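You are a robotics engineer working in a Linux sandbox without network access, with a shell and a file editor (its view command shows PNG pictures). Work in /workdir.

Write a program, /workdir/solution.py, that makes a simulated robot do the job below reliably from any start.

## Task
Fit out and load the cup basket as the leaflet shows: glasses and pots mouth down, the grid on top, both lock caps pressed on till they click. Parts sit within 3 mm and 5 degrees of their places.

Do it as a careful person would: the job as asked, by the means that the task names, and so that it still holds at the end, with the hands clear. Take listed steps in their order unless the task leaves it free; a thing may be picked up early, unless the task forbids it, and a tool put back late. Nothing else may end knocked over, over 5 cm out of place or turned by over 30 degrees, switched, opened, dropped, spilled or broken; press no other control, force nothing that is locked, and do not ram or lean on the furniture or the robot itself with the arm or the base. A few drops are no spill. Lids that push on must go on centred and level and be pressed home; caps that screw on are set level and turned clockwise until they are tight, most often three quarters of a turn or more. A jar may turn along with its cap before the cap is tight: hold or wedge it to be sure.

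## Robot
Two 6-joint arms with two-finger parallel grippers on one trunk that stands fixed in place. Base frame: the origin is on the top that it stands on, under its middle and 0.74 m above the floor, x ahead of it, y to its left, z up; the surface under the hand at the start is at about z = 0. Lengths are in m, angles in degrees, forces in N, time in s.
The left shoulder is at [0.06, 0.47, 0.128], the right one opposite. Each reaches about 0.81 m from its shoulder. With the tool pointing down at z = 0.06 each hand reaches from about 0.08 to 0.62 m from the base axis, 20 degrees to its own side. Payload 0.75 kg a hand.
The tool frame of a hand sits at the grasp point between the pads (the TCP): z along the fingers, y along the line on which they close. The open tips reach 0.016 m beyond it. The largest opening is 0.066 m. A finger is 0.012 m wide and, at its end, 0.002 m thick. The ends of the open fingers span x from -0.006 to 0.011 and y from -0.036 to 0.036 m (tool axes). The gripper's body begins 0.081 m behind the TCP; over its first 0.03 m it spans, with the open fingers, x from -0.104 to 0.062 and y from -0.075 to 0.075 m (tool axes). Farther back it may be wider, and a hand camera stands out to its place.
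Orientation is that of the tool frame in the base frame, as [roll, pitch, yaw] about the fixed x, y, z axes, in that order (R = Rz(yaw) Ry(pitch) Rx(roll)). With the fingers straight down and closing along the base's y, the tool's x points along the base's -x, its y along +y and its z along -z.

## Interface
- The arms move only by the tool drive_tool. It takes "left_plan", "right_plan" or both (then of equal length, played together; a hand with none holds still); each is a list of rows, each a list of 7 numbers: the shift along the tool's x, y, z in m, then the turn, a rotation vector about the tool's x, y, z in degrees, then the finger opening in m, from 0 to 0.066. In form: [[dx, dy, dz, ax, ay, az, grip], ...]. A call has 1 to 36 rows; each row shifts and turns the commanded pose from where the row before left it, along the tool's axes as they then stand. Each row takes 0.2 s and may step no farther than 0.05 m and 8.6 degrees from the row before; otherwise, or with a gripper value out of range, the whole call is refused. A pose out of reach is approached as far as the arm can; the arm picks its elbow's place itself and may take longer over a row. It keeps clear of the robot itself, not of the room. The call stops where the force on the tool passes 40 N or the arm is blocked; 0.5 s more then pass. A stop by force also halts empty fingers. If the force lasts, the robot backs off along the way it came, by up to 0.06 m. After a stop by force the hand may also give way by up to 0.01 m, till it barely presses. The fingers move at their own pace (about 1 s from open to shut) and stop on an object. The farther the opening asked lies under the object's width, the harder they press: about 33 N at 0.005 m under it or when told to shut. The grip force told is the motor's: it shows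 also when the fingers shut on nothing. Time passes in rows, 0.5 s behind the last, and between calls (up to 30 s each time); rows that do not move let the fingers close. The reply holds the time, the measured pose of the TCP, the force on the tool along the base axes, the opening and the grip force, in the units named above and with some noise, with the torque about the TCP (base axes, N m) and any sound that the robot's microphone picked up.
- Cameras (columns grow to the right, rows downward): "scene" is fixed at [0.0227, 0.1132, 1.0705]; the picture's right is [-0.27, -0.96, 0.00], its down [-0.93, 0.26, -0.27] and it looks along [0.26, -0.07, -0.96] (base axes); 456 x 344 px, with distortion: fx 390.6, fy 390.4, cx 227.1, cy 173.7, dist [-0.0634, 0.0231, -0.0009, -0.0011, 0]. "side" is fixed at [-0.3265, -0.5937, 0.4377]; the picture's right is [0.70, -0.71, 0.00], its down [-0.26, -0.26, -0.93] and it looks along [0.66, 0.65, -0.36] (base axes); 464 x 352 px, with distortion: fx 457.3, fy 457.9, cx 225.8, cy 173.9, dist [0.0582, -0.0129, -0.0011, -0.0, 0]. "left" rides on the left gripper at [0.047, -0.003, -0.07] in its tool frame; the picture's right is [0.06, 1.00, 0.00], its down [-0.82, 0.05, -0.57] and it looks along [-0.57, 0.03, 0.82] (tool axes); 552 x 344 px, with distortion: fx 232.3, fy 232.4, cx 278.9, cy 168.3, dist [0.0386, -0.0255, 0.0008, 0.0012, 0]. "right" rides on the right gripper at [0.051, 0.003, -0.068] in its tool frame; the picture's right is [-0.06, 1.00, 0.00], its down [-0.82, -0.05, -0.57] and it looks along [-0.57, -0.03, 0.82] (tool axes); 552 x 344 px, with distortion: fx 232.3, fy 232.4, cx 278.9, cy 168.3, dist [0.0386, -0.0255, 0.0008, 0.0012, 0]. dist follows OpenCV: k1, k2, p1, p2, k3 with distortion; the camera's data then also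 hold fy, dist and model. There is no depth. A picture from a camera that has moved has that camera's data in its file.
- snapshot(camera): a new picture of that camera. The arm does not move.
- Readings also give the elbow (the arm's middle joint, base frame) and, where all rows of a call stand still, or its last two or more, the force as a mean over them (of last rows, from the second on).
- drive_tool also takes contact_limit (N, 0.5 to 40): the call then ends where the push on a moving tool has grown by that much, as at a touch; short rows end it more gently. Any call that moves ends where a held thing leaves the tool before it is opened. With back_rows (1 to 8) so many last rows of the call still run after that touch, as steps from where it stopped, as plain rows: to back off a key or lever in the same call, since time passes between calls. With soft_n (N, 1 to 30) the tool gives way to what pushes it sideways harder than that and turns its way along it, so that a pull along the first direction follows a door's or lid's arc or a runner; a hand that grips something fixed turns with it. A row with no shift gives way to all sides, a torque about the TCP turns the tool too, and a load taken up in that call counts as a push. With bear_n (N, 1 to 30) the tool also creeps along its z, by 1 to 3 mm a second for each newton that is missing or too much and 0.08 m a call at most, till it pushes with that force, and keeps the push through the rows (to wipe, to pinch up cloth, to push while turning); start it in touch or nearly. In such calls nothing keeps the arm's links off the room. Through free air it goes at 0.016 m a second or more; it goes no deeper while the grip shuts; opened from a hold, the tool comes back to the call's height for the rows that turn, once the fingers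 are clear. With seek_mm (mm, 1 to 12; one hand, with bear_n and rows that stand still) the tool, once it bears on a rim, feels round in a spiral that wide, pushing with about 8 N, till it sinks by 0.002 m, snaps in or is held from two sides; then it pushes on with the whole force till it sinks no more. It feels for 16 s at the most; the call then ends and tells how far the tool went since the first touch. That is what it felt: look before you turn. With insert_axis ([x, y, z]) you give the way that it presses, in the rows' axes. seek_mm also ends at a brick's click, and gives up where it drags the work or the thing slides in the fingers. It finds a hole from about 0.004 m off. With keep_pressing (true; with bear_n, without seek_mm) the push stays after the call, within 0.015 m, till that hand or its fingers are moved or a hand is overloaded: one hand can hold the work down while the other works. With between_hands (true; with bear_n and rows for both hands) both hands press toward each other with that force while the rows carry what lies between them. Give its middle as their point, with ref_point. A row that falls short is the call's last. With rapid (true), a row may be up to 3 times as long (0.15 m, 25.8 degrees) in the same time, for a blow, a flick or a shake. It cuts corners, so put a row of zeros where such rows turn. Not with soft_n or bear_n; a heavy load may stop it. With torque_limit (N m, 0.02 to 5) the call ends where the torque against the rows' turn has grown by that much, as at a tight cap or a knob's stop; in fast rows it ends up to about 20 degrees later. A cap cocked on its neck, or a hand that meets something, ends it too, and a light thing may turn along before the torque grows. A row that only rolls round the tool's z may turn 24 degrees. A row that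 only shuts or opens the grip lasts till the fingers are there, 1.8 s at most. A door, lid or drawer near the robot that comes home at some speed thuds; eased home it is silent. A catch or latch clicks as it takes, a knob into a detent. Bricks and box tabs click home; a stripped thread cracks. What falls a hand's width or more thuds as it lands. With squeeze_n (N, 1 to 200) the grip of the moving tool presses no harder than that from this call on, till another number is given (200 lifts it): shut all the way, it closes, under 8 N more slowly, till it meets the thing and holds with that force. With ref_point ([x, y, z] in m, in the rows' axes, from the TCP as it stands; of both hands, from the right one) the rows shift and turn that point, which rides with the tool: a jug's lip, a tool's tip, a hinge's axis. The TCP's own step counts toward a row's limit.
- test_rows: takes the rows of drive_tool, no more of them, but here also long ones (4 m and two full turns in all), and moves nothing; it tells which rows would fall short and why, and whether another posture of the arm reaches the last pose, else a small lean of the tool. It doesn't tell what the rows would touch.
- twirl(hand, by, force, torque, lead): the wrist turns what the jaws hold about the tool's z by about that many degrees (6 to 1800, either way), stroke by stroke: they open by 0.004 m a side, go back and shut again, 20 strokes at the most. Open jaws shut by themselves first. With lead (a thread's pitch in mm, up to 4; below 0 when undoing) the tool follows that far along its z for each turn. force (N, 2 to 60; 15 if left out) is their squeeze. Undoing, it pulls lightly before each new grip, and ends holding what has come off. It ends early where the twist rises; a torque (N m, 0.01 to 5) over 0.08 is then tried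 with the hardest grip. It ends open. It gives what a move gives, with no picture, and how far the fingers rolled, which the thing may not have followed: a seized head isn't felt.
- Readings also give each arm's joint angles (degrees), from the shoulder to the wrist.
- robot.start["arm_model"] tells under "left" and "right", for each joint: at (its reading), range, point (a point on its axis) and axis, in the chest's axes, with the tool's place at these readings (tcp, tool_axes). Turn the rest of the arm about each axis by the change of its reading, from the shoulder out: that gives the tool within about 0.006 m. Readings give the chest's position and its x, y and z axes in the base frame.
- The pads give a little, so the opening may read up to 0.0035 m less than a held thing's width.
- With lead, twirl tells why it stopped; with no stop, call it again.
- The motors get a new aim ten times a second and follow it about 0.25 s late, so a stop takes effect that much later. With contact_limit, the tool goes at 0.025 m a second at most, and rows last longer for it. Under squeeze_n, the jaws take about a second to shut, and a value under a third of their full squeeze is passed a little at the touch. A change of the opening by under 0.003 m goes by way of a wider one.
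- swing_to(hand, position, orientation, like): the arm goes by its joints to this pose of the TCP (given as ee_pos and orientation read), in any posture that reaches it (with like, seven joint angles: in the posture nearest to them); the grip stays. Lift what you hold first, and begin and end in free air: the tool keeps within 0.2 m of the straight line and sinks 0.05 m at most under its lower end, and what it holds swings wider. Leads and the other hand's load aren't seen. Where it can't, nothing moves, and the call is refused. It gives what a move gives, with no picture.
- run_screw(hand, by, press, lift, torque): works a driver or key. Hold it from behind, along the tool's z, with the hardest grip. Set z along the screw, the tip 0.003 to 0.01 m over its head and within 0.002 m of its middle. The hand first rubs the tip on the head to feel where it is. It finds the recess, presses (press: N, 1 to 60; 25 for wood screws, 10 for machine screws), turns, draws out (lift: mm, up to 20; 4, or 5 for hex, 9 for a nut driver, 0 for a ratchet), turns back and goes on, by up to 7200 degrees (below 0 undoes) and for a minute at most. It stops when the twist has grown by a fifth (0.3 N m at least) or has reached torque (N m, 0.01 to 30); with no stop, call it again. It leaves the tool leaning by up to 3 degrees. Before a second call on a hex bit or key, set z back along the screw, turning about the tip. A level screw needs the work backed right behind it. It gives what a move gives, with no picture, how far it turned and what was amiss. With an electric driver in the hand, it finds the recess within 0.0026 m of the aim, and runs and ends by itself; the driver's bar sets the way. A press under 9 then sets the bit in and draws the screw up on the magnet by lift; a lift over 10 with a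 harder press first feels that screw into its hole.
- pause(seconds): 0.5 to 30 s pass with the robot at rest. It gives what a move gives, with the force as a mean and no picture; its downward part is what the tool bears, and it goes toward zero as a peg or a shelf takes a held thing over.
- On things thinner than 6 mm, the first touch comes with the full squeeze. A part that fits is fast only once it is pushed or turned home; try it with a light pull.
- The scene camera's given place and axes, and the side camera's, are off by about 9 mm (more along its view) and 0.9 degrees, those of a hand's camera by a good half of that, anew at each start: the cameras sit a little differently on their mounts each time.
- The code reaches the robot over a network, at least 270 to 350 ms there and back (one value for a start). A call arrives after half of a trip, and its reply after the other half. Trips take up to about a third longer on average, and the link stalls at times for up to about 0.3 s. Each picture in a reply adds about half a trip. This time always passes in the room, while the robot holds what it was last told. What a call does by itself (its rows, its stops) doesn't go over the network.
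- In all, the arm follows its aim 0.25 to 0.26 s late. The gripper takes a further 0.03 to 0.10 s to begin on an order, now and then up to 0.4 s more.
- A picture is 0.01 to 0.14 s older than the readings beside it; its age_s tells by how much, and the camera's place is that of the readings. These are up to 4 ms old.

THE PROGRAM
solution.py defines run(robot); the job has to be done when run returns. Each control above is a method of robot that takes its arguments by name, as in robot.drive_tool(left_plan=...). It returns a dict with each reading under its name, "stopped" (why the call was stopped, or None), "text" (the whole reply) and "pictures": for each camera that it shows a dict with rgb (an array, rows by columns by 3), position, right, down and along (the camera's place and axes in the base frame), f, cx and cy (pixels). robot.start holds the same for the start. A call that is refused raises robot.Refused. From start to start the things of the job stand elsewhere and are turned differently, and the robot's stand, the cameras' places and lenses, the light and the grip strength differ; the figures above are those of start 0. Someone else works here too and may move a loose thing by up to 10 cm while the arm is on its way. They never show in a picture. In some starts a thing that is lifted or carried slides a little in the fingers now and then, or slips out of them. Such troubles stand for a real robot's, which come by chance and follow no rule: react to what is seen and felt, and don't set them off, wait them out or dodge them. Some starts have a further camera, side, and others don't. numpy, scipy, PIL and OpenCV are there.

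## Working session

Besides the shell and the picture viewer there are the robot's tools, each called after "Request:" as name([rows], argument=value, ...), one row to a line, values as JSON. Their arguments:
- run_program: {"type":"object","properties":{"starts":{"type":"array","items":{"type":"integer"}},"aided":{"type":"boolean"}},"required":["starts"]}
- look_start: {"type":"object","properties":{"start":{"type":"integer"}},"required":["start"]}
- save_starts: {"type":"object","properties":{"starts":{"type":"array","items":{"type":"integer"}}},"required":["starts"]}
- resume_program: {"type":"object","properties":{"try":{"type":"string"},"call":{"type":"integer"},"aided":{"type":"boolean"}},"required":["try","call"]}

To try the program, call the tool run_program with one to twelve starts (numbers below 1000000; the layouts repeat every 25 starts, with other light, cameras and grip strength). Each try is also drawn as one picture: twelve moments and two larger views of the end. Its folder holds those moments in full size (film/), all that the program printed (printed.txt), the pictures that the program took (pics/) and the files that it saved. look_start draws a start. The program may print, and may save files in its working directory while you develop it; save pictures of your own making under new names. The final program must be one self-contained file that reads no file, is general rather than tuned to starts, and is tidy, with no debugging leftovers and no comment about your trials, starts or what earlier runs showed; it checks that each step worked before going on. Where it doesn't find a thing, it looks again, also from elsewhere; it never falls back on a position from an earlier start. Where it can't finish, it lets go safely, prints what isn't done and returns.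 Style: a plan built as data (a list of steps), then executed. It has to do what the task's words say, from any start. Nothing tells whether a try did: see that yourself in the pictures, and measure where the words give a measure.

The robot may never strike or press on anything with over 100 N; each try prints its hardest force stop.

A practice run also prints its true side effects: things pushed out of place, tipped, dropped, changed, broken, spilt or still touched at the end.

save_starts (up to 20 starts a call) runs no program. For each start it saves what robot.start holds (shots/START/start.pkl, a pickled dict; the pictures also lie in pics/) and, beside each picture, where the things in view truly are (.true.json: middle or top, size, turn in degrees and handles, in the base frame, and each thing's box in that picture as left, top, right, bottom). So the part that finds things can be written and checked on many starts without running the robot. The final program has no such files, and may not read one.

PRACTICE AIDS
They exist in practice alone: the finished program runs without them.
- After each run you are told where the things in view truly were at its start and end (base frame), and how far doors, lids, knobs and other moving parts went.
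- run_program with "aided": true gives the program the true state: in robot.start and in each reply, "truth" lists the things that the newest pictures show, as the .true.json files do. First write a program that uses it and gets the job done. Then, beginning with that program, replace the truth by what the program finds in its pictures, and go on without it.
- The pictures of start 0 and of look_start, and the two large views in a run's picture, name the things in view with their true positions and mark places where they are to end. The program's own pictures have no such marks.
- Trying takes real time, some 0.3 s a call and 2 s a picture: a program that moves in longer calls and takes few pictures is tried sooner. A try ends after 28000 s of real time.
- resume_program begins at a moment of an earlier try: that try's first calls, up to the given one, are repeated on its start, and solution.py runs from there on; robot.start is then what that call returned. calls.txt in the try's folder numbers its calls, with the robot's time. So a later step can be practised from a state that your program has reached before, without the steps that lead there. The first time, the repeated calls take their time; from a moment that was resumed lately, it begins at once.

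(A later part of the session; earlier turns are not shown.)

```bash
cd /workdir && cat src/c_vision.py src/d_arm.py
```

```text
# ---------------------------------------------------------------- vision

# A shape is brighter than its surroundings in its channel; in 'grey' it may be darker too.
CHANNELS = {
    'grey': lambda r, g, b: (r + g + b) / 3,
    'dark': lambda r, g, b: -(r + g + b) / 3,
    'pale': lambda r, g, b: np.minimum(r + g, g + b) / 2 - abs(r - b) / 4,
    'paper': lambda r, g, b: 2 * r + 2 * g - 3.5 * b,
    'blue': lambda r, g, b: np.maximum(b - r, 0),
    'yellow': lambda r, g, b: np.maximum(np.minimum(r, g) - b, 0),
    'green': lambda r, g, b: 2 * np.maximum(g - np.maximum(r, b), 0),
    'red': lambda r, g, b: np.maximum(np.minimum(r - g, r - 2 * g + b), 0),
}
FINGER_HULLS = ([(8.7, 0, 15.8), (-1.6, 0, 15.8), (8.7, 2.2, 15.8), (18.6, 24.5, -35), (-28, 7.5, -58), (18, 6, -58)],
                [(18, 5, -35), (18.6, 25, -35), (27, 23, -47), (29, 22, -53), (26, 22, -60), (19, 22, -62),
                 (27, 6, -47), (-28, 7.5, -60)])


def sample(image, pixels):
    flat = pixels.reshape(len(pixels), -1, 2).astype(np.float32)
    values = cv2.remap(image, flat, None, cv2.INTER_LINEAR, borderMode=cv2.BORDER_REPLICATE)
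    return values.reshape(pixels.shape[:-1] + image.shape[2:])


def hidden(eye, points, things):
    """Which points lie behind one of the things, seen from the eye."""
    result = np.zeros(len(points), bool)
    for thing in things:
        local = inv(thing.frame)
        starts = carry(local, points).T
        rays = carry(local, eye)[:, None] - starts + 1e-9
        skin = 1 / norm(rays, axis=0)
        for low, high in thing.shape.boxes:
            a, b = (low[:, None] - starts) / rays, (high[:, None] - starts) / rays
            result |= np.minimum(np.maximum(a, b).min(0), 1) > np.maximum(np.minimum(a, b).max(0), skin)
    return result


class Shot:
    """A picture with the pose of its camera."""

    def __init__(self, picture, frame=None):
        self.picture = picture
        self.frame = self.told_frame(picture) if frame is None else frame
        rgb = picture['rgb'].astype(np.float32)
        few = rgb[::4, ::4].reshape(-1, 3) + 1
        brightness = few.mean(1)
        plain = (brightness > np.percentile(brightness, 30)) & (few.max(1) < 250) & (np.ptp(few, axis=1) < 0.3 * brightness)
        cast = np.median(few[plain] / brightness[plain, None], axis=0) if plain.any() else np.ones(3, np.float32)
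        self.rgb = rgb / cast
        self.blocked = np.ones(rgb.shape[:2], np.uint8)
        self.blocked[4:-4, 4:-4] = 0
        self.covers = []
        self.channels = {}

    @staticmethod
    def told_frame(picture):
        axes = np.array([picture['right'], picture['down'], picture['along']], float).T
        return pose(Rotation.from_matrix(axes).as_matrix(), 1000 * np.array(picture['position']))

    @property
    def eye(self):
        return self.frame[:3, 3]

    def block_fingers(self, tool, opening):
        mask = np.zeros_like(self.blocked)
        for hull, side in itertools.product(FINGER_HULLS, (1, -1)):
            corners = (np.array(hull) + Y * opening / 2) * (1, side, 1)
            points = np.vstack([corners + share * (corner - corners) for corner in corners for share in (0, 0.25, 0.5)])
            pixels = np.clip(self.project(carry(tool, points)), -2000, 2000).astype(np.int32)
            cv2.fillConvexPoly(mask, cv2.convexHull(pixels), 1)
        self.blocked |= cv2.dilate(mask, np.ones((7, 7), np.uint8))

    def project(self, points):
        local = (points - self.eye) @ self.frame[:3, :3]
        depth = np.maximum(local[..., 2], 1)
        x, y = local[..., 0] / depth, local[..., 1] / depth
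        lens = self.picture
        k1, k2, p1, p2 = lens.get('dist', (0, 0, 0, 0))[:4]
        r2 = np.minimum(x * x + y * y, 2.6)
        gain = 1 + k1 * r2 + k2 * r2 * r2 + 2 * p1 * np.clip(y, -2, 2) + 2 * p2 * np.clip(x, -2, 2)
        return np.stack([lens['f'] * (x * gain + p2 * r2) + lens['cx'],
                         lens.get('fy', lens['f']) * (y * gain + p1 * r2) + lens['cy']], -1)

    def shows(self, pixels):
        height, width = self.blocked.shape
        rows = np.clip(pixels[..., 1], 0, height - 1).astype(int)
        return self.blocked[rows, np.clip(pixels[..., 0], 0, width - 1).astype(int)] == 0

    def channel(self, colour):
        if colour not in self.channels:
            self.channels[colour] = cv2.GaussianBlur(CHANNELS[colour](*cv2.split(self.rgb)), (0, 0), 0.6)
        return self.channels[colour]

    def trace(self, shape, frame, covers=()):
        """The shape's visible edge points (its own frame), their pixels and outward normals."""
        rows = shape.edges(carry(inv(frame), self.eye))
        rows = rows[self.shows(self.project(carry(frame, rows[:, :3])))]
        covers = [*covers, *self.covers] + ([Thing(shape, frame)] if shape.details else [])
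        rows = rows[~hidden(self.eye, carry(frame, rows[:, :3]), covers)]
        pixels, ahead, outside = (self.project(carry(frame, rows[:, :3] + 0.1 * step))
                                  for step in (0, rows[:, 3:6], rows[:, 6:]))
        return rows[:, :3], pixels, outward_normals(ahead - pixels, outside - pixels)

    def edge_offsets(self, colour, pixels, normals, span):
        """How far along each normal the likeliest edge lies (pixels); nan where there is none."""
        steps = np.arange(-span - 1, span + 1.01, 0.5)
        probes = pixels[:, None] + steps[:, None] * normals[:, None]
        sideways = (normals[:, ::-1] * (1, -1))[:, None]
        profile = sum(sample(self.channel(colour), probes + k * sideways) for k in (-1, 0, 1)) / 3
        fall = profile[:, :-2] - profile[:, 2:]
        if colour == 'grey':
            fall = abs(fall)
        before, here, after, steps = fall[:, :-2], fall[:, 1:-1], fall[:, 2:], steps[2:-2]
        merit = np.where((here >= before) & (here > after) & (here > 2.5), here, 0) ** 0.5
        best = (np.arange(len(pixels)), (merit * np.exp(-0.5 * (steps / span) ** 2)).argmax(1))
        bend = np.minimum(before[best] - 2 * here[best] + after[best], -1e-6)
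        return np.where(merit[best] > 0, steps[best[1]] + 0.25 * (before[best] - after[best]) / bend, np.nan)


def outward_normals(tangents, outward):
    normals = tangents[:, 1::-1] * (1, -1)
    normals /= norm(normals, axis=1)[:, None] + 1e-12
    return normals * np.sign((normals * outward[:, :2]).sum(1))[:, None]


def edge_field(image, colour, blur):
    """Per pixel, the way out of the bright side as a complex number that saturates with contrast."""
    smooth = cv2.GaussianBlur(image, (0, 0), blur)
    slope = -(cv2.Sobel(smooth, -1, 1, 0) + 1j * cv2.Sobel(smooth, -1, 0, 1)) / 8
    return unsigned(slope / (abs(slope) + 2.5 / blur), colour)


def unsigned(ways, colour):
    """Directions with their angle doubled where either side of an edge may be the bright one."""
    return ways * ways / (abs(ways) + 1e-9) if colour == 'grey' else ways


def sweep(shot, shape, guess, span, swivels=(0,), count=1, grain=1.0):
    """Slide and swivel the outline about the guess; the best (score, pose) pairs, best first."""
    rows = shape.outline
    level = np.median(carry(guess, rows[:, :3])[:, 2])
    centre = np.r_[guess[:2, 3], level]
    cell = grain * max(norm(shot.eye - centre) / shot.picture['f'], shape.radius / 100)

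    def flattened(points):
        return (shot.eye + (points - shot.eye) * ((level - shot.eye[2]) / (points[:, 2:] - shot.eye[2])))[:, :2]

    stencils = []
    for degrees in swivels:
        points, ahead, outside = (flattened(carry(swivelled(guess, degrees), rows[:, :3] + 0.1 * step))
                                  for step in (0, rows[:, 3:6], rows[:, 6:]))
        ways = unsigned(outward_normals(ahead - points, outside - points) @ (1, 1j), shape.colour)
        stencils.append((np.round((points - centre[:2]) / cell).astype(int), ways))
    margin, slide = max(abs(cells).max() for cells, _ in stencils), int(span / cell) + 1
    ticks = np.arange(-margin - slide, margin + slide + 1) * cell
    pixels = shot.project(np.stack(np.broadcast_arrays(ticks, ticks[:, None], 0), -1) + centre)
    field = edge_field(sample(shot.channel(shape.colour), pixels), shape.colour, 1.0) * shot.shows(pixels)
    field = np.dstack([field.real, field.imag]).astype(np.float32)
    scores = np.full((2 * slide + 1,) * 2, -1, np.float32)
    angles = np.zeros_like(scores)
    for degrees, (cells, ways) in zip(swivels, stencils):
        stencil = np.zeros((2 * margin + 1, 2 * margin + 1, 2), np.float32)
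        np.add.at(stencil, (cells[:, 1] + margin, cells[:, 0] + margin), np.c_[ways.real, ways.imag] / len(ways))
        score = cv2.matchTemplate(field, stencil, cv2.TM_CCORR)
        angles[score > scores] = degrees
        scores = np.maximum(score, scores)
    peaks = []
    for _ in range(count):
        row, column = np.unravel_index(scores.argmax(), scores.shape)
        frame = shift((column - slide) * cell, (row - slide) * cell) @ swivelled(guess, angles[row, column])
        peaks.append((float(scores[row, column]), frame))
        covered = (carry(frame, shape.cloud)[:, :2] - centre[:2]) / cell + slide
        hull = cv2.convexHull(np.vstack([covered, (column, row)]).astype(np.int32))
        cv2.fillConvexPoly(scores, hull, -1)
        cv2.polylines(scores, [hull], True, -1, int(16 / cell) + 1)
    return peaks


def best_of(shots, shape, frames, covers=(), lead=0.0):
    """Of poses near the first one, the one whose edges agree best with the pictures; the first has a lead."""
    frames = np.array(frames)
    scores = np.r_[lead, np.zeros(len(frames) - 1)]
    for shot in shots:
        points, _, normals = shot.trace(shape, frames[0], covers)
        if len(points):
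            stride = 1 + len(points) // 300 * 2
            points, ways = points[::stride], unsigned(normals[::stride] @ (1, 1j), shape.colour)
            field = edge_field(shot.channel(shape.colour), shape.colour, 1.5) * (shot.blocked == 0)
            pixels = shot.project(points @ frames[:, :3, :3].transpose(0, 2, 1) + frames[:, None, :3, 3])
            values = sample(np.dstack([field.real, field.imag]).astype(np.float32), pixels)
            scores += values[..., 0] @ ways.real + values[..., 1] @ ways.imag
    return frames[scores.argmax()]


def adjust(sightings, slack, spans):
    """Find the values with which shapes lie best on the edges in pictures.

    A sighting is a shot, a shape, its pose as a function of the values, and what may cover it.
    `slack` is how far each value may be from zero. Returns the values and, for each sighting,
    how many of its edge points were found and how many should show.
    """
    def misses(values):
        return [((shot.project(carry(pose_at(values), points)) - targets) * normals).sum(1)
                for (shot, _, pose_at, _), (points, targets, normals) in zip(sightings, matches)]

    values, stiffness = np.zeros(len(slack)), np.diag(1 / np.square(slack))
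    for span in spans:
        matches, visible = [], []
        for shot, shape, pose_at, covers in sightings:
            points, pixels, normals = shot.trace(shape, pose_at(values), covers)
            offsets = shot.edge_offsets(shape.colour, pixels, normals, span) if len(points) else np.zeros(0)
            found = ~np.isnan(offsets)
            matches.append((points[found], (pixels + offsets[:, None] * normals)[found], normals[found]))
            visible.append(len(points))
        errors = np.concatenate(misses(values))
        slopes = np.stack([np.concatenate(misses(values + step)) - errors for step in 0.01 * np.eye(len(slack))], 1) / 0.01
        for _ in range(4):
            weighted = slopes.T / (1 + (3 * errors / span) ** 2) / 0.6 ** 2
            step = -np.linalg.solve(weighted @ slopes + stiffness, weighted @ errors + stiffness @ values)
            values, errors = values + step, errors + slopes @ step
    return values, np.array([(abs(errors) < 0.8).sum() for errors in misses(values)]), np.array(visible)


def twisted(frame, twist, pivot=(0, 0, 0)):
    """The pose moved by a twist about a pivot, both given in its own frame."""
    return frame @ shift(*pivot) @ from_twist(twist) @ shift(*np.negative(pivot))


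def fit(shots, shape, guess, slack, covers=(), spans=(3, 2, 1.5), pivot=(0, 0, 0)):
    """Refine a pose that may be off by the twist `slack`. The quality is the share of the edge that was found."""
    twist, found, visible = adjust([(shot, shape, lambda twist: twisted(guess, twist, pivot), covers) for shot in shots],
                                   slack, spans)
    return Thing(shape, twisted(guess, twist, pivot), found.sum() / max(visible.sum(), 0.4 * len(shape.outline)))


# ---------------------------------------------------------------- arms

DOWN = np.diag([-1.0, 1.0, -1.0])
TOOL_AXES = np.array([[0, 0, 1], [0, 1, 0], [-1, 0, 0]], float)
PAD = np.array([3.0, 0.0, 10.0])
WIDE = 66.0
WRIST_REACH = 590.0
JOINT_LOW = np.radians([-170, 12, 0, -100, 12, -165])
JOINT_HIGH = np.radians([170, 175, 155, 100, 121, 165])


def leaning(degrees):
    """A tool pointing down, its fingers swung forward along x by that much."""
    return spin(-Y * np.radians(degrees)) @ DOWN


class Arm:
    """One arm. Its joints read a little off and trail their command; both are made up for here."""

    def __init__(self, robot, name):
        self.robot, self.name = robot, name
        start = robot.start
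        model = start['arm_model'][name]
        shoulder, elbow, wrist, tcp = 1000 * np.array([model['point'][i] for i in (1, 3, 5)] + [model['tcp']])
        self.links = norm([elbow - shoulder, wrist - elbow, tcp - wrist], axis=1)
        self.shoulder = shoulder + 1000 * np.array(start['chest position'])
        self.side = np.sign(self.shoulder[1])
        self.offsets = np.zeros(6)
        self.trim = np.zeros(6)
        self.mount = None
        self.load = None
        self.opening = WIDE
        self.note(start)
        self.aim = self.reading
        self.aim_known = False

    def note(self, reply):
        angles = reply[f'{self.name}_orientation']
        self.reading = pose(Rotation.from_euler('xyz', angles, degrees=True).as_matrix(),
                            1000 * np.array(reply[f'{self.name}_ee_pos']))
        self.joints = self.inverse(self.reading)
        self.width = 1000 * reply[f'{self.name}_grip_width']

    @property
    def tool(self):
        return self.forward(self.joints + self.offsets)

    def bulk(self, tool):
        """The hand and its load as things, with the tool at the given pose."""
        if self.load is None:
            return [Thing(hand_shape(round(self.opening)), tool)]
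        return [Thing(hand_shape(round(self.load.shape.grip.width)), tool), Thing(self.load.shape, tool @ self.load.frame)]

    def forward(self, joints):
        waist, lift, bend, roll, pitch, twirl = joints
        upper = spin(Z * waist) @ spin(-Y * lift)
        fore = upper @ spin(Y * bend)
        hand = fore @ spin(X * roll) @ spin(Y * pitch) @ spin(X * twirl)
        return pose(hand @ TOOL_AXES, self.shoulder + self.links @ [upper[:, 0], fore[:, 0], hand[:, 0]])

    def wrist(self, tool):
        """The wrist's place, from the shoulder."""
        return tool[:3, 3] - self.links[2] * tool[:3, 2] - self.shoulder

    def inverse(self, tool):
        upper, fore, _ = self.links
        wrist = self.wrist(tool)
        bend = np.arccos(np.clip((wrist @ wrist - upper ** 2 - fore ** 2) / (2 * upper * fore), -1, 1))
        lift = np.arctan2(wrist[2], norm(wrist[:2])) + np.arctan2(fore * np.sin(bend), upper + fore * np.cos(bend))
        waist = np.arctan2(wrist[1], wrist[0])
        rest = (spin(Z * waist) @ spin(Y * (bend - lift))).T @ tool[:3, :3] @ TOOL_AXES.T
        return np.array([waist, lift, bend, np.arctan2(rest[1, 0], -rest[2, 0]),
                         np.arccos(np.clip(rest[0, 0], -1, 1)), np.arctan2(rest[0, 1], rest[0, 2])])

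    def reaches(self, tool):
        wrist = self.wrist(tool)
        if norm(wrist) > WRIST_REACH or norm(wrist[:2]) < 120:
            return False
        joints = self.inverse(tool) - self.offsets
        return bool(np.all((JOINT_LOW < joints) & (joints < JOINT_HIGH)))

    def drawn_in(self, tool):
        """The pose, brought toward the shoulder as far as is needed to reach it."""
        wrist = self.wrist(tool)
        allowed = np.sqrt((WRIST_REACH + 5) ** 2 - wrist[2] ** 2)
        return shift(*wrist[:2] * min(0, allowed / norm(wrist[:2]) - 1)) @ tool

    def lag(self, joints, ways):
        """How far each joint trails its command when it moves the given way (-1 to 1)."""
        reach = norm(self.wrist(self.forward(joints))[:2]) / 500
        sag = np.array([0, 1.35 * reach - 0.18, -0.55, 0, -0.05, 0])
        friction = np.array([0.1, 0.86 * reach - 0.05, 0.35, 0.1, 0.15, 0.1])
        return np.radians(sag + friction * ways) + self.trim

    def resync(self):
        """Give the robot a command that is known exactly."""
        aim = self.forward(self.joints + self.lag(self.joints, np.zeros(6)))
        aim = self.drawn_in(aim)
        angles = Rotation.from_matrix(aim[:3, :3]).as_euler('xyz', degrees=True).round(1)
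        position = (aim[:3, 3] / 1000).round(4)
        try:
            reply = self.robot.swing_to(hand=self.name, position=position.tolist(), orientation=angles.tolist())
        except self.robot.Refused:
            return
        self.note(reply)
        self.aim = pose(Rotation.from_euler('xyz', angles, degrees=True).as_matrix(), 1000 * position)
        self.aim_known = not reply['stopped']

    def drive(self, aims):
        """Send commanded poses, one per row; returns the replies' text."""
        heard, aims = '', list(aims)
        while aims:
            rows = []
            while aims and len(rows) < 36:
                twist = to_twist(inv(self.aim) @ aims[0])
                excess = max(norm(twist[:3]) / 45, norm(twist[3:]) / 140)
                if excess > 1:
                    twist /= np.ceil(excess)
                else:
                    aims.pop(0)
                metres, degrees = (twist[:3] / 1000).round(4), np.degrees(twist[3:] / 1000).round(2)
                self.aim = self.aim @ pose(spin(np.radians(degrees)), 1000 * metres)
                rows.append([*metres.tolist(), *degrees.tolist(), round(float(self.opening) / 1000, 4)])
            try:
                reply = self.robot.drive_tool(**{f'{self.name}_plan': rows})
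                self.note(reply)
                heard += reply['text']
                problem = reply['stopped'] or ('out of reach' in reply['text'] and 'a pose was out of reach')
            except self.robot.Refused as refusal:
                problem = str(refusal)
            if problem:
                self.aim = self.forward(self.joints + self.lag(self.joints, np.zeros(6)))
                self.aim_known = False
                raise Trouble(f'the {self.name} arm stopped: {problem}')
        return heard

    def follow(self, tools):
        """Take the tool through poses, one per row, leading each joint by its lag."""
        path = [self.joints] + [self.inverse(self.drawn_in(tool)) - self.offsets for tool in tools]
        return self.drive([self.forward(joints + self.lag(joints, np.tanh((joints - path[max(i - 3, 0)]) / 0.0015)))
                           for i, joints in enumerate(path[1:])])

    def creep(self, tool, pace=4.0):
        """Go straight to a pose close by, at so many mm a row."""
        start = self.tool
        twist = to_twist(inv(start) @ tool)
        count = 1 + int(max(norm(twist[:3]), norm(twist[3:]) / 8) / pace)
        return self.follow([start @ from_twist(twist * (i + 1) / count) for i in range(count)])

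    def settle(self, tool, within, point=PAD, pace=4.0):
        """Creep to a pose till a point of the tool frame is within so many mm of where it should be."""
        tool = self.drawn_in(tool)
        for _ in range(8):
            self.creep(tool, pace)
            miss = np.r_[carry(tool, point) - carry(self.tool, point), to_twist(tool @ inv(self.tool))[3:]]
            if norm(miss * (1, 1, 0.25, 0.02, 0.02, 0.06)) < within:
                return
            self.trim = np.clip(self.trim + 0.35 * (self.inverse(tool) - self.offsets - self.joints), -0.012, 0.012)

    def grip(self, opening):
        self.opening = opening
        self.drive([self.aim] * 3)

    def snap(self):
        picture = self.robot.snapshot(camera=self.name)['pictures'][self.name]
        if self.mount is None:
            self.mount = inv(self.reading) @ Shot.told_frame(picture)
        return self.shot_of(picture)

    def shot_of(self, picture):
        shot = Shot(picture, self.tool @ self.mount)
        shot.block_fingers(self.tool, self.width)
        return shot

    def fit_mount(self, pictures):
        """Find how the camera truly sits on the hand, from the fingers in its pictures."""
        shots = [Shot(picture, self.mount) for picture in pictures]
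        fingers = finger_shape(self.width)
        steps = np.r_[0:13:1.5, -12:0:1.5]
        frame = best_of(shots, fingers, [shift(*self.mount[:3, :3] @ step) for step in lattice(steps, steps, steps * 1.3)])
        found = fit(shots, fingers, frame, (3, 3, 3, 6, 6, 6), spans=(6, 4, 3, 2, 2), pivot=self.mount[:3, 3])
        if found.quality < 0.6:
            raise Trouble(f'the {self.name} fingers are not made out')
        self.mount = inv(found.frame) @ self.mount

    def fit_offsets(self, views, basket):
        """Find the joints' offsets from (joint readings, basket seen from the tool) pairs.

        Returns the basket's pose and the worst misfit.
        """
        def misfits(values):
            frame = inv(basket @ from_twist(np.r_[values[6:8], 0, 0, 0, values[8]]))
            return np.concatenate([
                to_twist(frame @ self.forward(joints + values[:6] / 1000) @ seen) * (1, 1, 1, 0.1, 0.1, 0.2)
                for joints, seen in views] + [0.3 * values / (6, 6, 6, 40, 40, 40, 200, 200, 200)])

        best = least_squares(misfits, np.zeros(9), method='lm', max_nfev=60)
        self.offsets = best.x[:6] / 1000
        return basket @ from_twist(np.r_[best.x[6:8], 0, 0, 0, best.x[8]]), abs(best.fun[:-9]).max()
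```

```bash
cd /workdir && cat src/e_planner.py src/f_bench.py
```

```text
# ---------------------------------------------------------------- planning

SAFE_HEIGHT = 112.0
RELEASE = 7.0
LOOK_BACK = shift(0, 25, -120)
LEANS = (0, 10, -10, 20, -20, 28, 35)

# A way to hold a part: the part's pose, turned to suit, and the tool's pose in the part's frame.
Hold = namedtuple('Hold', 'cost frame tool')


def cloud_of(things):
    return np.vstack([carry(thing.frame, thing.shape.cloud) for thing in things])


def lowest(things):
    return min(carry(thing.frame, thing.shape.corners)[:, 2].min() for thing in things)


def clearance(things, cloud):
    """How far the things keep from a cloud of points, up to 40 mm."""
    least = 40.0
    for thing in things:
        low, high = thing.shape.boxes.transpose(1, 0, 2)
        local = (cloud - thing.frame[:3, 3]) @ thing.frame[:3, :3]
        local = local[np.all((low.min(0) - 40 < local) & (local < high.max(0) + 40), axis=1), None]
        outside = np.maximum(low - local, local - high)
        least = (norm(np.maximum(outside, 0), axis=2) + np.minimum(outside.max(2), 0)).min(initial=least)
    return least


def joint_path(arm, stations):
    """Poses a row apart that lead through the stations, given as joint angles."""
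    tools = []
    for start, end in zip(stations, stations[1:]):
        marks = [arm.forward(joints) for joints in np.linspace(start, end, 5)]
        twists = np.array([to_twist(inv(a) @ b) for a, b in zip(marks, marks[1:])])
        rows = max(norm(twists[:, :3], axis=1).sum() / 28, norm(twists[:, 3:], axis=1).sum() / 100)
        shares = np.linspace(0, 1, int(np.ceil(rows - 0.001)) + 1)[1:]
        shares -= 0.06 * np.sin(2 * np.pi * shares)
        tools += [arm.forward(start + share * (end - start)) for share in shares]
    return tools


def route(arm, goal, cloud):
    """The freest way to the goal. Longer ways pass over everything that may stand on the table."""
    ends = [arm.tool, arm.drawn_in(goal)]
    margins = np.array([min(clearance(arm.bulk(tool), cloud), 22) - 2 for tool in ends])

    def station(tool, height, tuck):
        wrist = arm.wrist(tool)[:2]
        raised = arm.drawn_in(shift(z=max(0, height - lowest(arm.bulk(tool)))) @ tool)
        return arm.inverse(shift(*-wrist * np.clip(tuck, 0, max(norm(wrist) - 220, 0)) / norm(wrist)) @ raised)

    def freedom(tool):
        bulk, distances = arm.bulk(tool), np.array([apart(tool, end) for end in ends])
        if distances.min() > 45 and lowest(bulk) < SAFE_HEIGHT - 8:
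            return 0
        return (clearance(bulk, cloud) + 3) / max(min(20, *(margins + distances / 10)) + 3, 0.1)

    best = (0.35, None)
    for height, tuck in [(0, 0)] + list(itertools.product((SAFE_HEIGHT, 160, 220), (0, 40, 100, 180))):
        first, last = ([station(tool, height, min(tuck, 30)), station(tool, height, tuck)] for tool in ends)
        tools = joint_path(arm, [arm.inverse(ends[0]), *first, *last[::-1], arm.inverse(ends[1])])
        best = max(best, (min(map(freedom, tools), default=1), tools), key=lambda option: option[0])
        if best[0] >= 1:
            break
    if best[1] is None:
        raise Trouble(f'the {arm.name} arm has no free way')
    return best[1]


def viewpoint(arm, target, distance, dip, things, heading=None):
    """A free tool pose whose camera looks at the target from about that distance, dip and heading."""
    radial = bearing(target - arm.shoulder)
    cloud = cloud_of(things)
    tall = [thing for thing in things if thing.shape in (LEAFLET, MAST)]
    options = lattice(radial + arm.side * np.arange(-48, 85, 12), range(30, 91, 8),
                      distance * np.array([0.85, 1, 1.15, 1.3, 1.5]), (17, 25))
    off_heading = options[:, 0] - radial if heading is None else 2 * wrapped(options[:, 0] - heading, 180)
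    costs = (off_heading / 40) ** 2 + (((options[:, 1:] - (dip, distance, 17)) / (12, 45, 8)) ** 2).sum(1)
    for azimuth, slope, length, off_axis in options[np.argsort(costs + abs(options[:, 0] - radial) / 60)]:
        rotation = spin(Z * np.radians(azimuth)) @ leaning(90 - slope - off_axis)
        eye = target - length * rotation @ spin(-Y * np.radians(off_axis)) @ Z
        tool = pose(rotation, eye - rotation @ arm.mount[:3, 3])
        if (arm.reaches(tool) and lowest(arm.bulk(tool)) > SAFE_HEIGHT and clearance(arm.bulk(tool), cloud) > 38
                and not hidden(eye, target + lattice((-40, 40), (-40, 40), (0,)), tall).all()):
            return tool
    raise Trouble(f'the {arm.name} hand has no view of {target.round()}')


def grips_of(shape):
    """The (cost, tool pose in the shape's frame) pairs with which a shape can be held."""
    return [((lean / 14) ** 2 + 3 * rank, shift(*point) @ pose(leaning(lean)) @ shift(*-PAD))
            for rank, point in enumerate(shape.grip.points) for lean in LEANS]


def best_hold(arm, shape, frame, grip, cloud, taking):
    """The best turn of a grip for taking a part from a pose or leaving it there; None if none will do."""
    hand = hand_shape(round(shape.grip.opening if taking else shape.grip.width + RELEASE))
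    holds = []
    for degrees in shape.turns:
        tool = frame @ turn(Z, degrees) @ grip
        raised = shift(z=shape.grip.entry + 4) @ tool
        if arm.reaches(raised) and arm.reaches(tool):
            away = arm.drawn_in(tool @ LOOK_BACK if taking else shift(z=20) @ raised)
            gap = clearance([Thing(hand, tool)], cloud)
            if gap > 3 and clearance([Thing(hand, raised), Thing(hand, away)], cloud) > 8:
                joints = arm.inverse(raised)
                holds.append(Hold(60 / gap + joints[5] ** 2 / 3 + 0.6 / joints[2] ** 2, frame @ turn(Z, degrees), grip))
    return min(holds, key=lambda hold: hold.cost, default=None)


# ---------------------------------------------------------------- the work place

# Heading, dip and distance of the views of the basket on which an arm calibrates itself.
CALIBRATION_VIEWS = ((55, 54, 320), (20, 38, 280), (25, 62, 260), (55, 70, 240), (88, 62, 280), (88, 38, 300),
                     (50, 38, 250), (55, 46, 340))
SURVEY_SPOTS = [(x, y) for x in (430, 300, 170, 560, 60) for y in (-340, -150, 0, 150, 340)]
STANDING = (3, 3, 2, 3, 3, 20)


def same_pose(first, second, millimetres):
    return apart(first, second) < millimetres and abs(bearing((inv(first) @ second)[:, 0])) < millimetres / 2


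def nudged(frame, along, across, step):
    """The pose, followed by copies that are slid along its x and y."""
    slides = lattice(np.arange(-along, along + 0.1, step), np.arange(-across, across + 0.1, step))
    return [frame] + [frame @ shift(x, y) for x, y in slides]


def pot_kind(shot, frame):
    """A cream pot is evenly bright; a steel pot mirrors the light in patches."""
    points = np.vstack([ring(radius, CREAM_POT.height - 1, 16)[:, :3] for radius in (5, 10, 14)])
    pixels = shot.project(carry(frame, points))
    dim, bright = np.percentile(sample(shot.channel('grey'), pixels[shot.shows(pixels)]), (8, 92))
    return CREAM_POT if dim > 0.8 * bright else SAUCE_POT


class Bench:
    """What is known of the work place, and how the arms get about in it and look at it."""

    def __init__(self, robot):
        self.robot = robot
        self.arms = [Arm(robot, 'left'), Arm(robot, 'right')]
        self.fixed = [Thing(MAST, shift())] + [Thing(ARM_BASE, shift(*arm.shoulder[:2])) for arm in self.arms]
        self.basket = self.leaflet = None
        self.scene_error = shift()
        self.loose = []
        self.fitted = {}

    def other(self, arm):
        return self.arms[arm is self.arms[0]]

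    def contents(self):
        return [Thing(part.shape, self.basket.frame @ part.frame) for part in self.fitted.values()]

    def standing(self):
        return self.fixed + ([self.leaflet, self.basket] if self.basket else []) + self.contents() + self.loose

    def around(self, arm):
        """Everything but the arm's own hand and load."""
        other = self.other(arm)
        return self.standing() + other.bulk(other.tool)

    def go(self, arm, tool):
        if not arm.aim_known:
            arm.resync()
        tools = route(arm, tool, cloud_of(self.around(arm)))
        arm.trim *= 0.85 ** len(tools)
        arm.follow(tools)

    def rest(self, arm):
        tool = pose(DOWN, arm.shoulder + (220, -40 * arm.side, 100))
        if apart(tool, arm.tool) > 30:
            self.go(arm, tool)

    def aim_camera(self, arm, target, distance, dip, heading=None):
        self.go(arm, viewpoint(arm, np.array(target, float), distance, dip, self.around(arm), heading))

    def overview(self):
        for arm in self.arms:
            self.rest(arm)
        shot = Shot(self.robot.snapshot(camera='scene')['pictures']['scene'])
        shot.frame = self.scene_error @ shot.frame
        return shot

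    # ------------------------------------------------------------ the basket

    def track_basket(self, shot, guess, covers):
        """Fit the basket close to the guess; its rim tells the true fit from one that is a mesh off."""
        frame = best_of([shot], BASKET, nudged(guess, 6, 6, 1), covers)
        frame = fit([shot], BASKET, frame, (2, 2, 3, 10, 10, 10), covers, spans=(4, 3, 2)).frame
        meshes = [frame @ shift(*slide) for slide in lattice((0, -1, 1), (0, -1, 1)) * MESH_PITCH]
        frame = best_of([shot], BASKET_RIM, meshes, covers, lead=4)
        return fit([shot], BASKET, frame, (1, 1, 1, 5, 5, 5), covers, spans=(2, 1.5))

    def basket_guesses(self, shot, covers, tips):
        """The basket's known pose, then the results of a search with the camera tipped by these mrad."""
        told, known, options = shot.frame, levelled(self.basket.frame, TABLE), []
        yield known
        for about_x, about_y in lattice(tips, tips):
            shot.frame = pose(spin((about_x / 1000, about_y / 1000, 0)) @ told[:3, :3], told[:3, 3])
            score, frame = sweep(shot, BASKET, known, 140, range(-40, 41, 2))[0]
            options.append((score, told @ inv(shot.frame) @ frame))
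        shot.frame = told
        slack = np.r_[6, 6, 3, 8, 8, 20] + max(tips) * np.r_[0.1, 0.1, 0.1, 0.5, 0.5, 0.2]
        for _, frame in sorted(options, key=lambda option: -option[0])[:4]:
            yield fit([shot], BASKET_RIM, frame, slack, covers, spans=(6, 4, 3, 2)).frame

    def sight_basket(self, shot, covers=(), tips=(0, -20, 20)):
        """The basket's pose in a picture that shows most of it, or None."""
        best = Thing(BASKET, None, 0.55)
        for guess in self.basket_guesses(shot, covers, tips):
            frame = self.track_basket(shot, guess, covers).frame
            rim = fit([shot], BASKET_RIM, frame, [0.01] * 6, covers, spans=(1.5,))
            best = max(best, rim, key=lambda thing: thing.quality)
            if best.quality > 0.78:
                break
        return best.frame

    def measure(self, arm, shape, guesses, slack, pivot=(0, 0, 0)):
        """Measure a part at the basket, and the basket with it, from both hands.

        `guesses()` gives poses that the part may have, the likeliest first.
        """
        load, things = arm.bulk(arm.tool)[1:], self.contents() + self.loose
        far = self.other(arm).snap()
        far.covers = arm.bulk(arm.tool)[:1]
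        seen = self.sight_basket(far, things + load)
        if seen is None:
            raise Trouble('the basket is not made out')
        if not same_pose(seen, self.basket.frame, 10):
            self.basket.frame = seen
            raise Trouble('the basket has been moved')
        near = arm.snap()
        guess = self.basket.frame if same_pose(seen, self.basket.frame, 4) else seen
        basket = self.basket.frame = self.track_basket(near, guess, things + load).frame
        far.frame = basket @ inv(seen) @ far.frame
        covers = [self.basket] + self.contents()
        frame = best_of([near, far], shape, guesses(), covers, lead=2)

        def basket_at(values):
            return twisted(basket, values[:6])

        def part_at(values):
            return twisted(frame, values[6:], pivot)

        values, found, visible = adjust(
            [(near, BASKET, basket_at, things + [Thing(shape, frame)]), (near, shape, part_at, covers),
             (far, shape, lambda values: basket @ inv(basket_at(values)) @ part_at(values), covers + self.loose)],
            np.r_[1.5, 1.5, 1.5, 5, 5, 5, slack], spans=(5, 3, 2, 1.5))
        self.basket.frame = basket_at(values)
        return Thing(shape, part_at(values), found[1:].sum() / max(visible[1:].sum(), 20))

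    # ------------------------------------------------------------ calibration

    def calibrate(self):
        """Find the basket and the leaflet, and by them how the hands and their cameras truly sit."""
        pictures = [[arm.snap().picture] for arm in self.arms]
        scene = self.overview()
        for arm, taken in zip(self.arms, pictures):
            arm.fit_mount(taken + [arm.snap().picture])
        leaflet = sweep(scene, LEAFLET, shift(510, 0, 0) @ turn(Y, LEAFLET_LEAN), 180)[0][1]
        frame = sweep(scene, BASKET, shift(340, 0, TABLE), 220, range(0, 180, 2))[0][1]
        self.leaflet = Thing(LEAFLET, leaflet)
        self.basket = Thing(BASKET, swivelled(frame, 180 * (frame[:2, 1].sum() < 0)))
        shots = []
        for arm in self.arms:
            shots += self.calibrate_arm(arm)
        self.align_waists()
        for arm, joints, shot in shots:
            shot.frame = arm.forward(joints + arm.offsets) @ arm.mount
        shots = [shot for _, _, shot in shots]
        slides = [shift(x, y) @ leaflet for x, y in np.vstack([(0, 0), lattice(range(-60, 61, 3), range(-60, 61, 3))])]
        self.leaflet.frame = best_of(shots, LEAFLET, slides, [self.basket])
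        self.scene_error = self.leaflet.frame @ inv(leaflet) @ self.scene_error

    def calibrate_arm(self, arm):
        views, shots = [], []
        for heading, dip, distance in CALIBRATION_VIEWS * 3:
            self.aim_camera(arm, carry(self.basket.frame, 20 * Z), distance, dip, -arm.side * heading)
            shot = arm.snap()
            frame = self.sight_basket(shot, tips=(0, -20, 20) if views else (0, -45, 45, -90, 90))
            if frame is None:
                continue
            shots.append((arm, arm.joints, shot))
            views.append((arm.joints, inv(arm.tool) @ frame))
            while True:
                self.basket.frame, misfit = arm.fit_offsets(views, levelled(frame, TABLE))
                if misfit < 1.5 or len(views) == 1:
                    break
                del views[0]
            if len(views) == len(CALIBRATION_VIEWS):
                return shots
        raise Trouble(f'the {arm.name} arm could not be calibrated')

    def align_waists(self):
        """Find the waist joints' offsets, which only show in where the two hands see the basket."""
        frames = [self.sight_basket(arm.snap()) for arm in self.arms]
        if any(frame is None for frame in frames):
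            raise Trouble('the basket is not made out')
        effects = [np.r_[np.cross(Z, frame[:3, 3] - arm.shoulder)[:2], 200] for arm, frame in zip(self.arms, frames)]
        slopes = np.c_[effects[0], -effects[1]]
        difference = np.r_[(frames[1] - frames[0])[:2, 3], 0.2 * to_twist(inv(frames[0]) @ frames[1])[5]]
        angles = np.linalg.lstsq(slopes, difference, rcond=None)[0]
        if norm(slopes @ angles - difference) > 10:
            raise Trouble('the hands disagree on the basket')
        for arm, angle in zip(self.arms, angles):
            arm.offsets[0] += angle
        self.basket.frame = shift(*effects[0][:2] * angles[0]) @ swivelled(frames[0], np.degrees(angles[0]))

    # ------------------------------------------------------------ loose parts

    def missing(self):
        known = self.loose + list(self.fitted.values()) + [arm.load for arm in self.arms if arm.load]
        return [shape for shape, count in STOCK.items() if sum(thing.shape is shape for thing in known) < count]

    def in_the_open(self, shot, shape, frame):
        """Whether a part could stand there, and the picture would show nearly all of it."""
        points = carry(frame, shape.outline[::3, :3])
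        shown = shot.shows(shot.project(points)) & ~hidden(shot.eye, points, self.fixed + [self.leaflet])
        in_basket = np.all(abs((inv(self.basket.frame) @ frame)[:2, 3]) < (110, 104))
        grids = [thing for thing in self.loose if thing.shape is GRID and shape is LONG_DIVIDER]
        return (shown.mean() > (0.6 if shape is GRID else 0.85) and not in_basket and abs(frame[1, 3]) < 520
                and clearance(grids, carry(frame, [(0, 0, 0)])) > 10)

    def detect(self, shot, spot, span, shapes):
        """Enter the parts of these shapes that stand around the spot; returns them."""
        found = []
        for shape in dict.fromkeys(SAUCE_POT if shape is CREAM_POT else shape for shape in shapes):
            is_round = isinstance(shape, Round)
            guess = shift(*spot[:2], RACK if shape in DIVIDERS else TABLE)
            for score, frame in sweep(shot, shape, guess, span, (0,) if is_round else range(0, 180, 2), 4 * STOCK[shape]):
                if score < (0.62 if is_round else 0.4) or not self.in_the_open(shot, shape, frame):
                    continue
                kind = pot_kind(shot, frame) if shape is SAUCE_POT else shape
                if not is_round:
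                    frame = best_of([shot], kind, nudged(frame, 12, 6, 1.2))
                thing = fit([shot], kind, frame, STANDING, [self.basket])
                if thing.quality > (0.4 if is_round else 0.65) and clearance(found, cloud_of([thing])) > 1:
                    found.append(thing)
        self.loose = found + [thing for thing in self.loose if clearance(found, cloud_of([thing])) > 1]
        return found

    def inspect(self, spot, shapes):
        """Look down on a spot of the table with the nearer hand."""
        arm = self.arms[int(spot[1] < 0)]
        if norm(self.other(arm).tool[:2, 3] - spot[:2]) < 330:
            self.rest(self.other(arm))
        try:
            self.aim_camera(arm, (*spot[:2], 30), 330, 80)
        except Trouble:
            return
        self.detect(arm.snap(), spot, 200, shapes)

    def survey(self):
        """Look for the parts that are not accounted for: first where the overview hints at one, then all over."""
        scene = self.overview()
        rounds = [shape for shape in STOCK if isinstance(shape, Round)]
        for shape in sorted(self.missing(), key=lambda shape: shape is LONG_DIVIDER):
            swivels = (0,) if shape in rounds else range(0, 180, 4)
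            for _, frame in sweep(scene, shape, shift(330, 0, TABLE), 480, swivels, 3 * STOCK[shape]):
                if (shape in self.missing() and self.in_the_open(scene, shape, frame)
                        and all(apart(frame, thing.frame) > 25 for thing in self.loose)):
                    self.inspect(frame[:2, 3], (DIVIDERS if shape in DIVIDERS else (shape,) * (shape is GRID)) + tuple(rounds))
        for spot in SURVEY_SPOTS:
            if self.missing():
                self.inspect(spot, self.missing())
```

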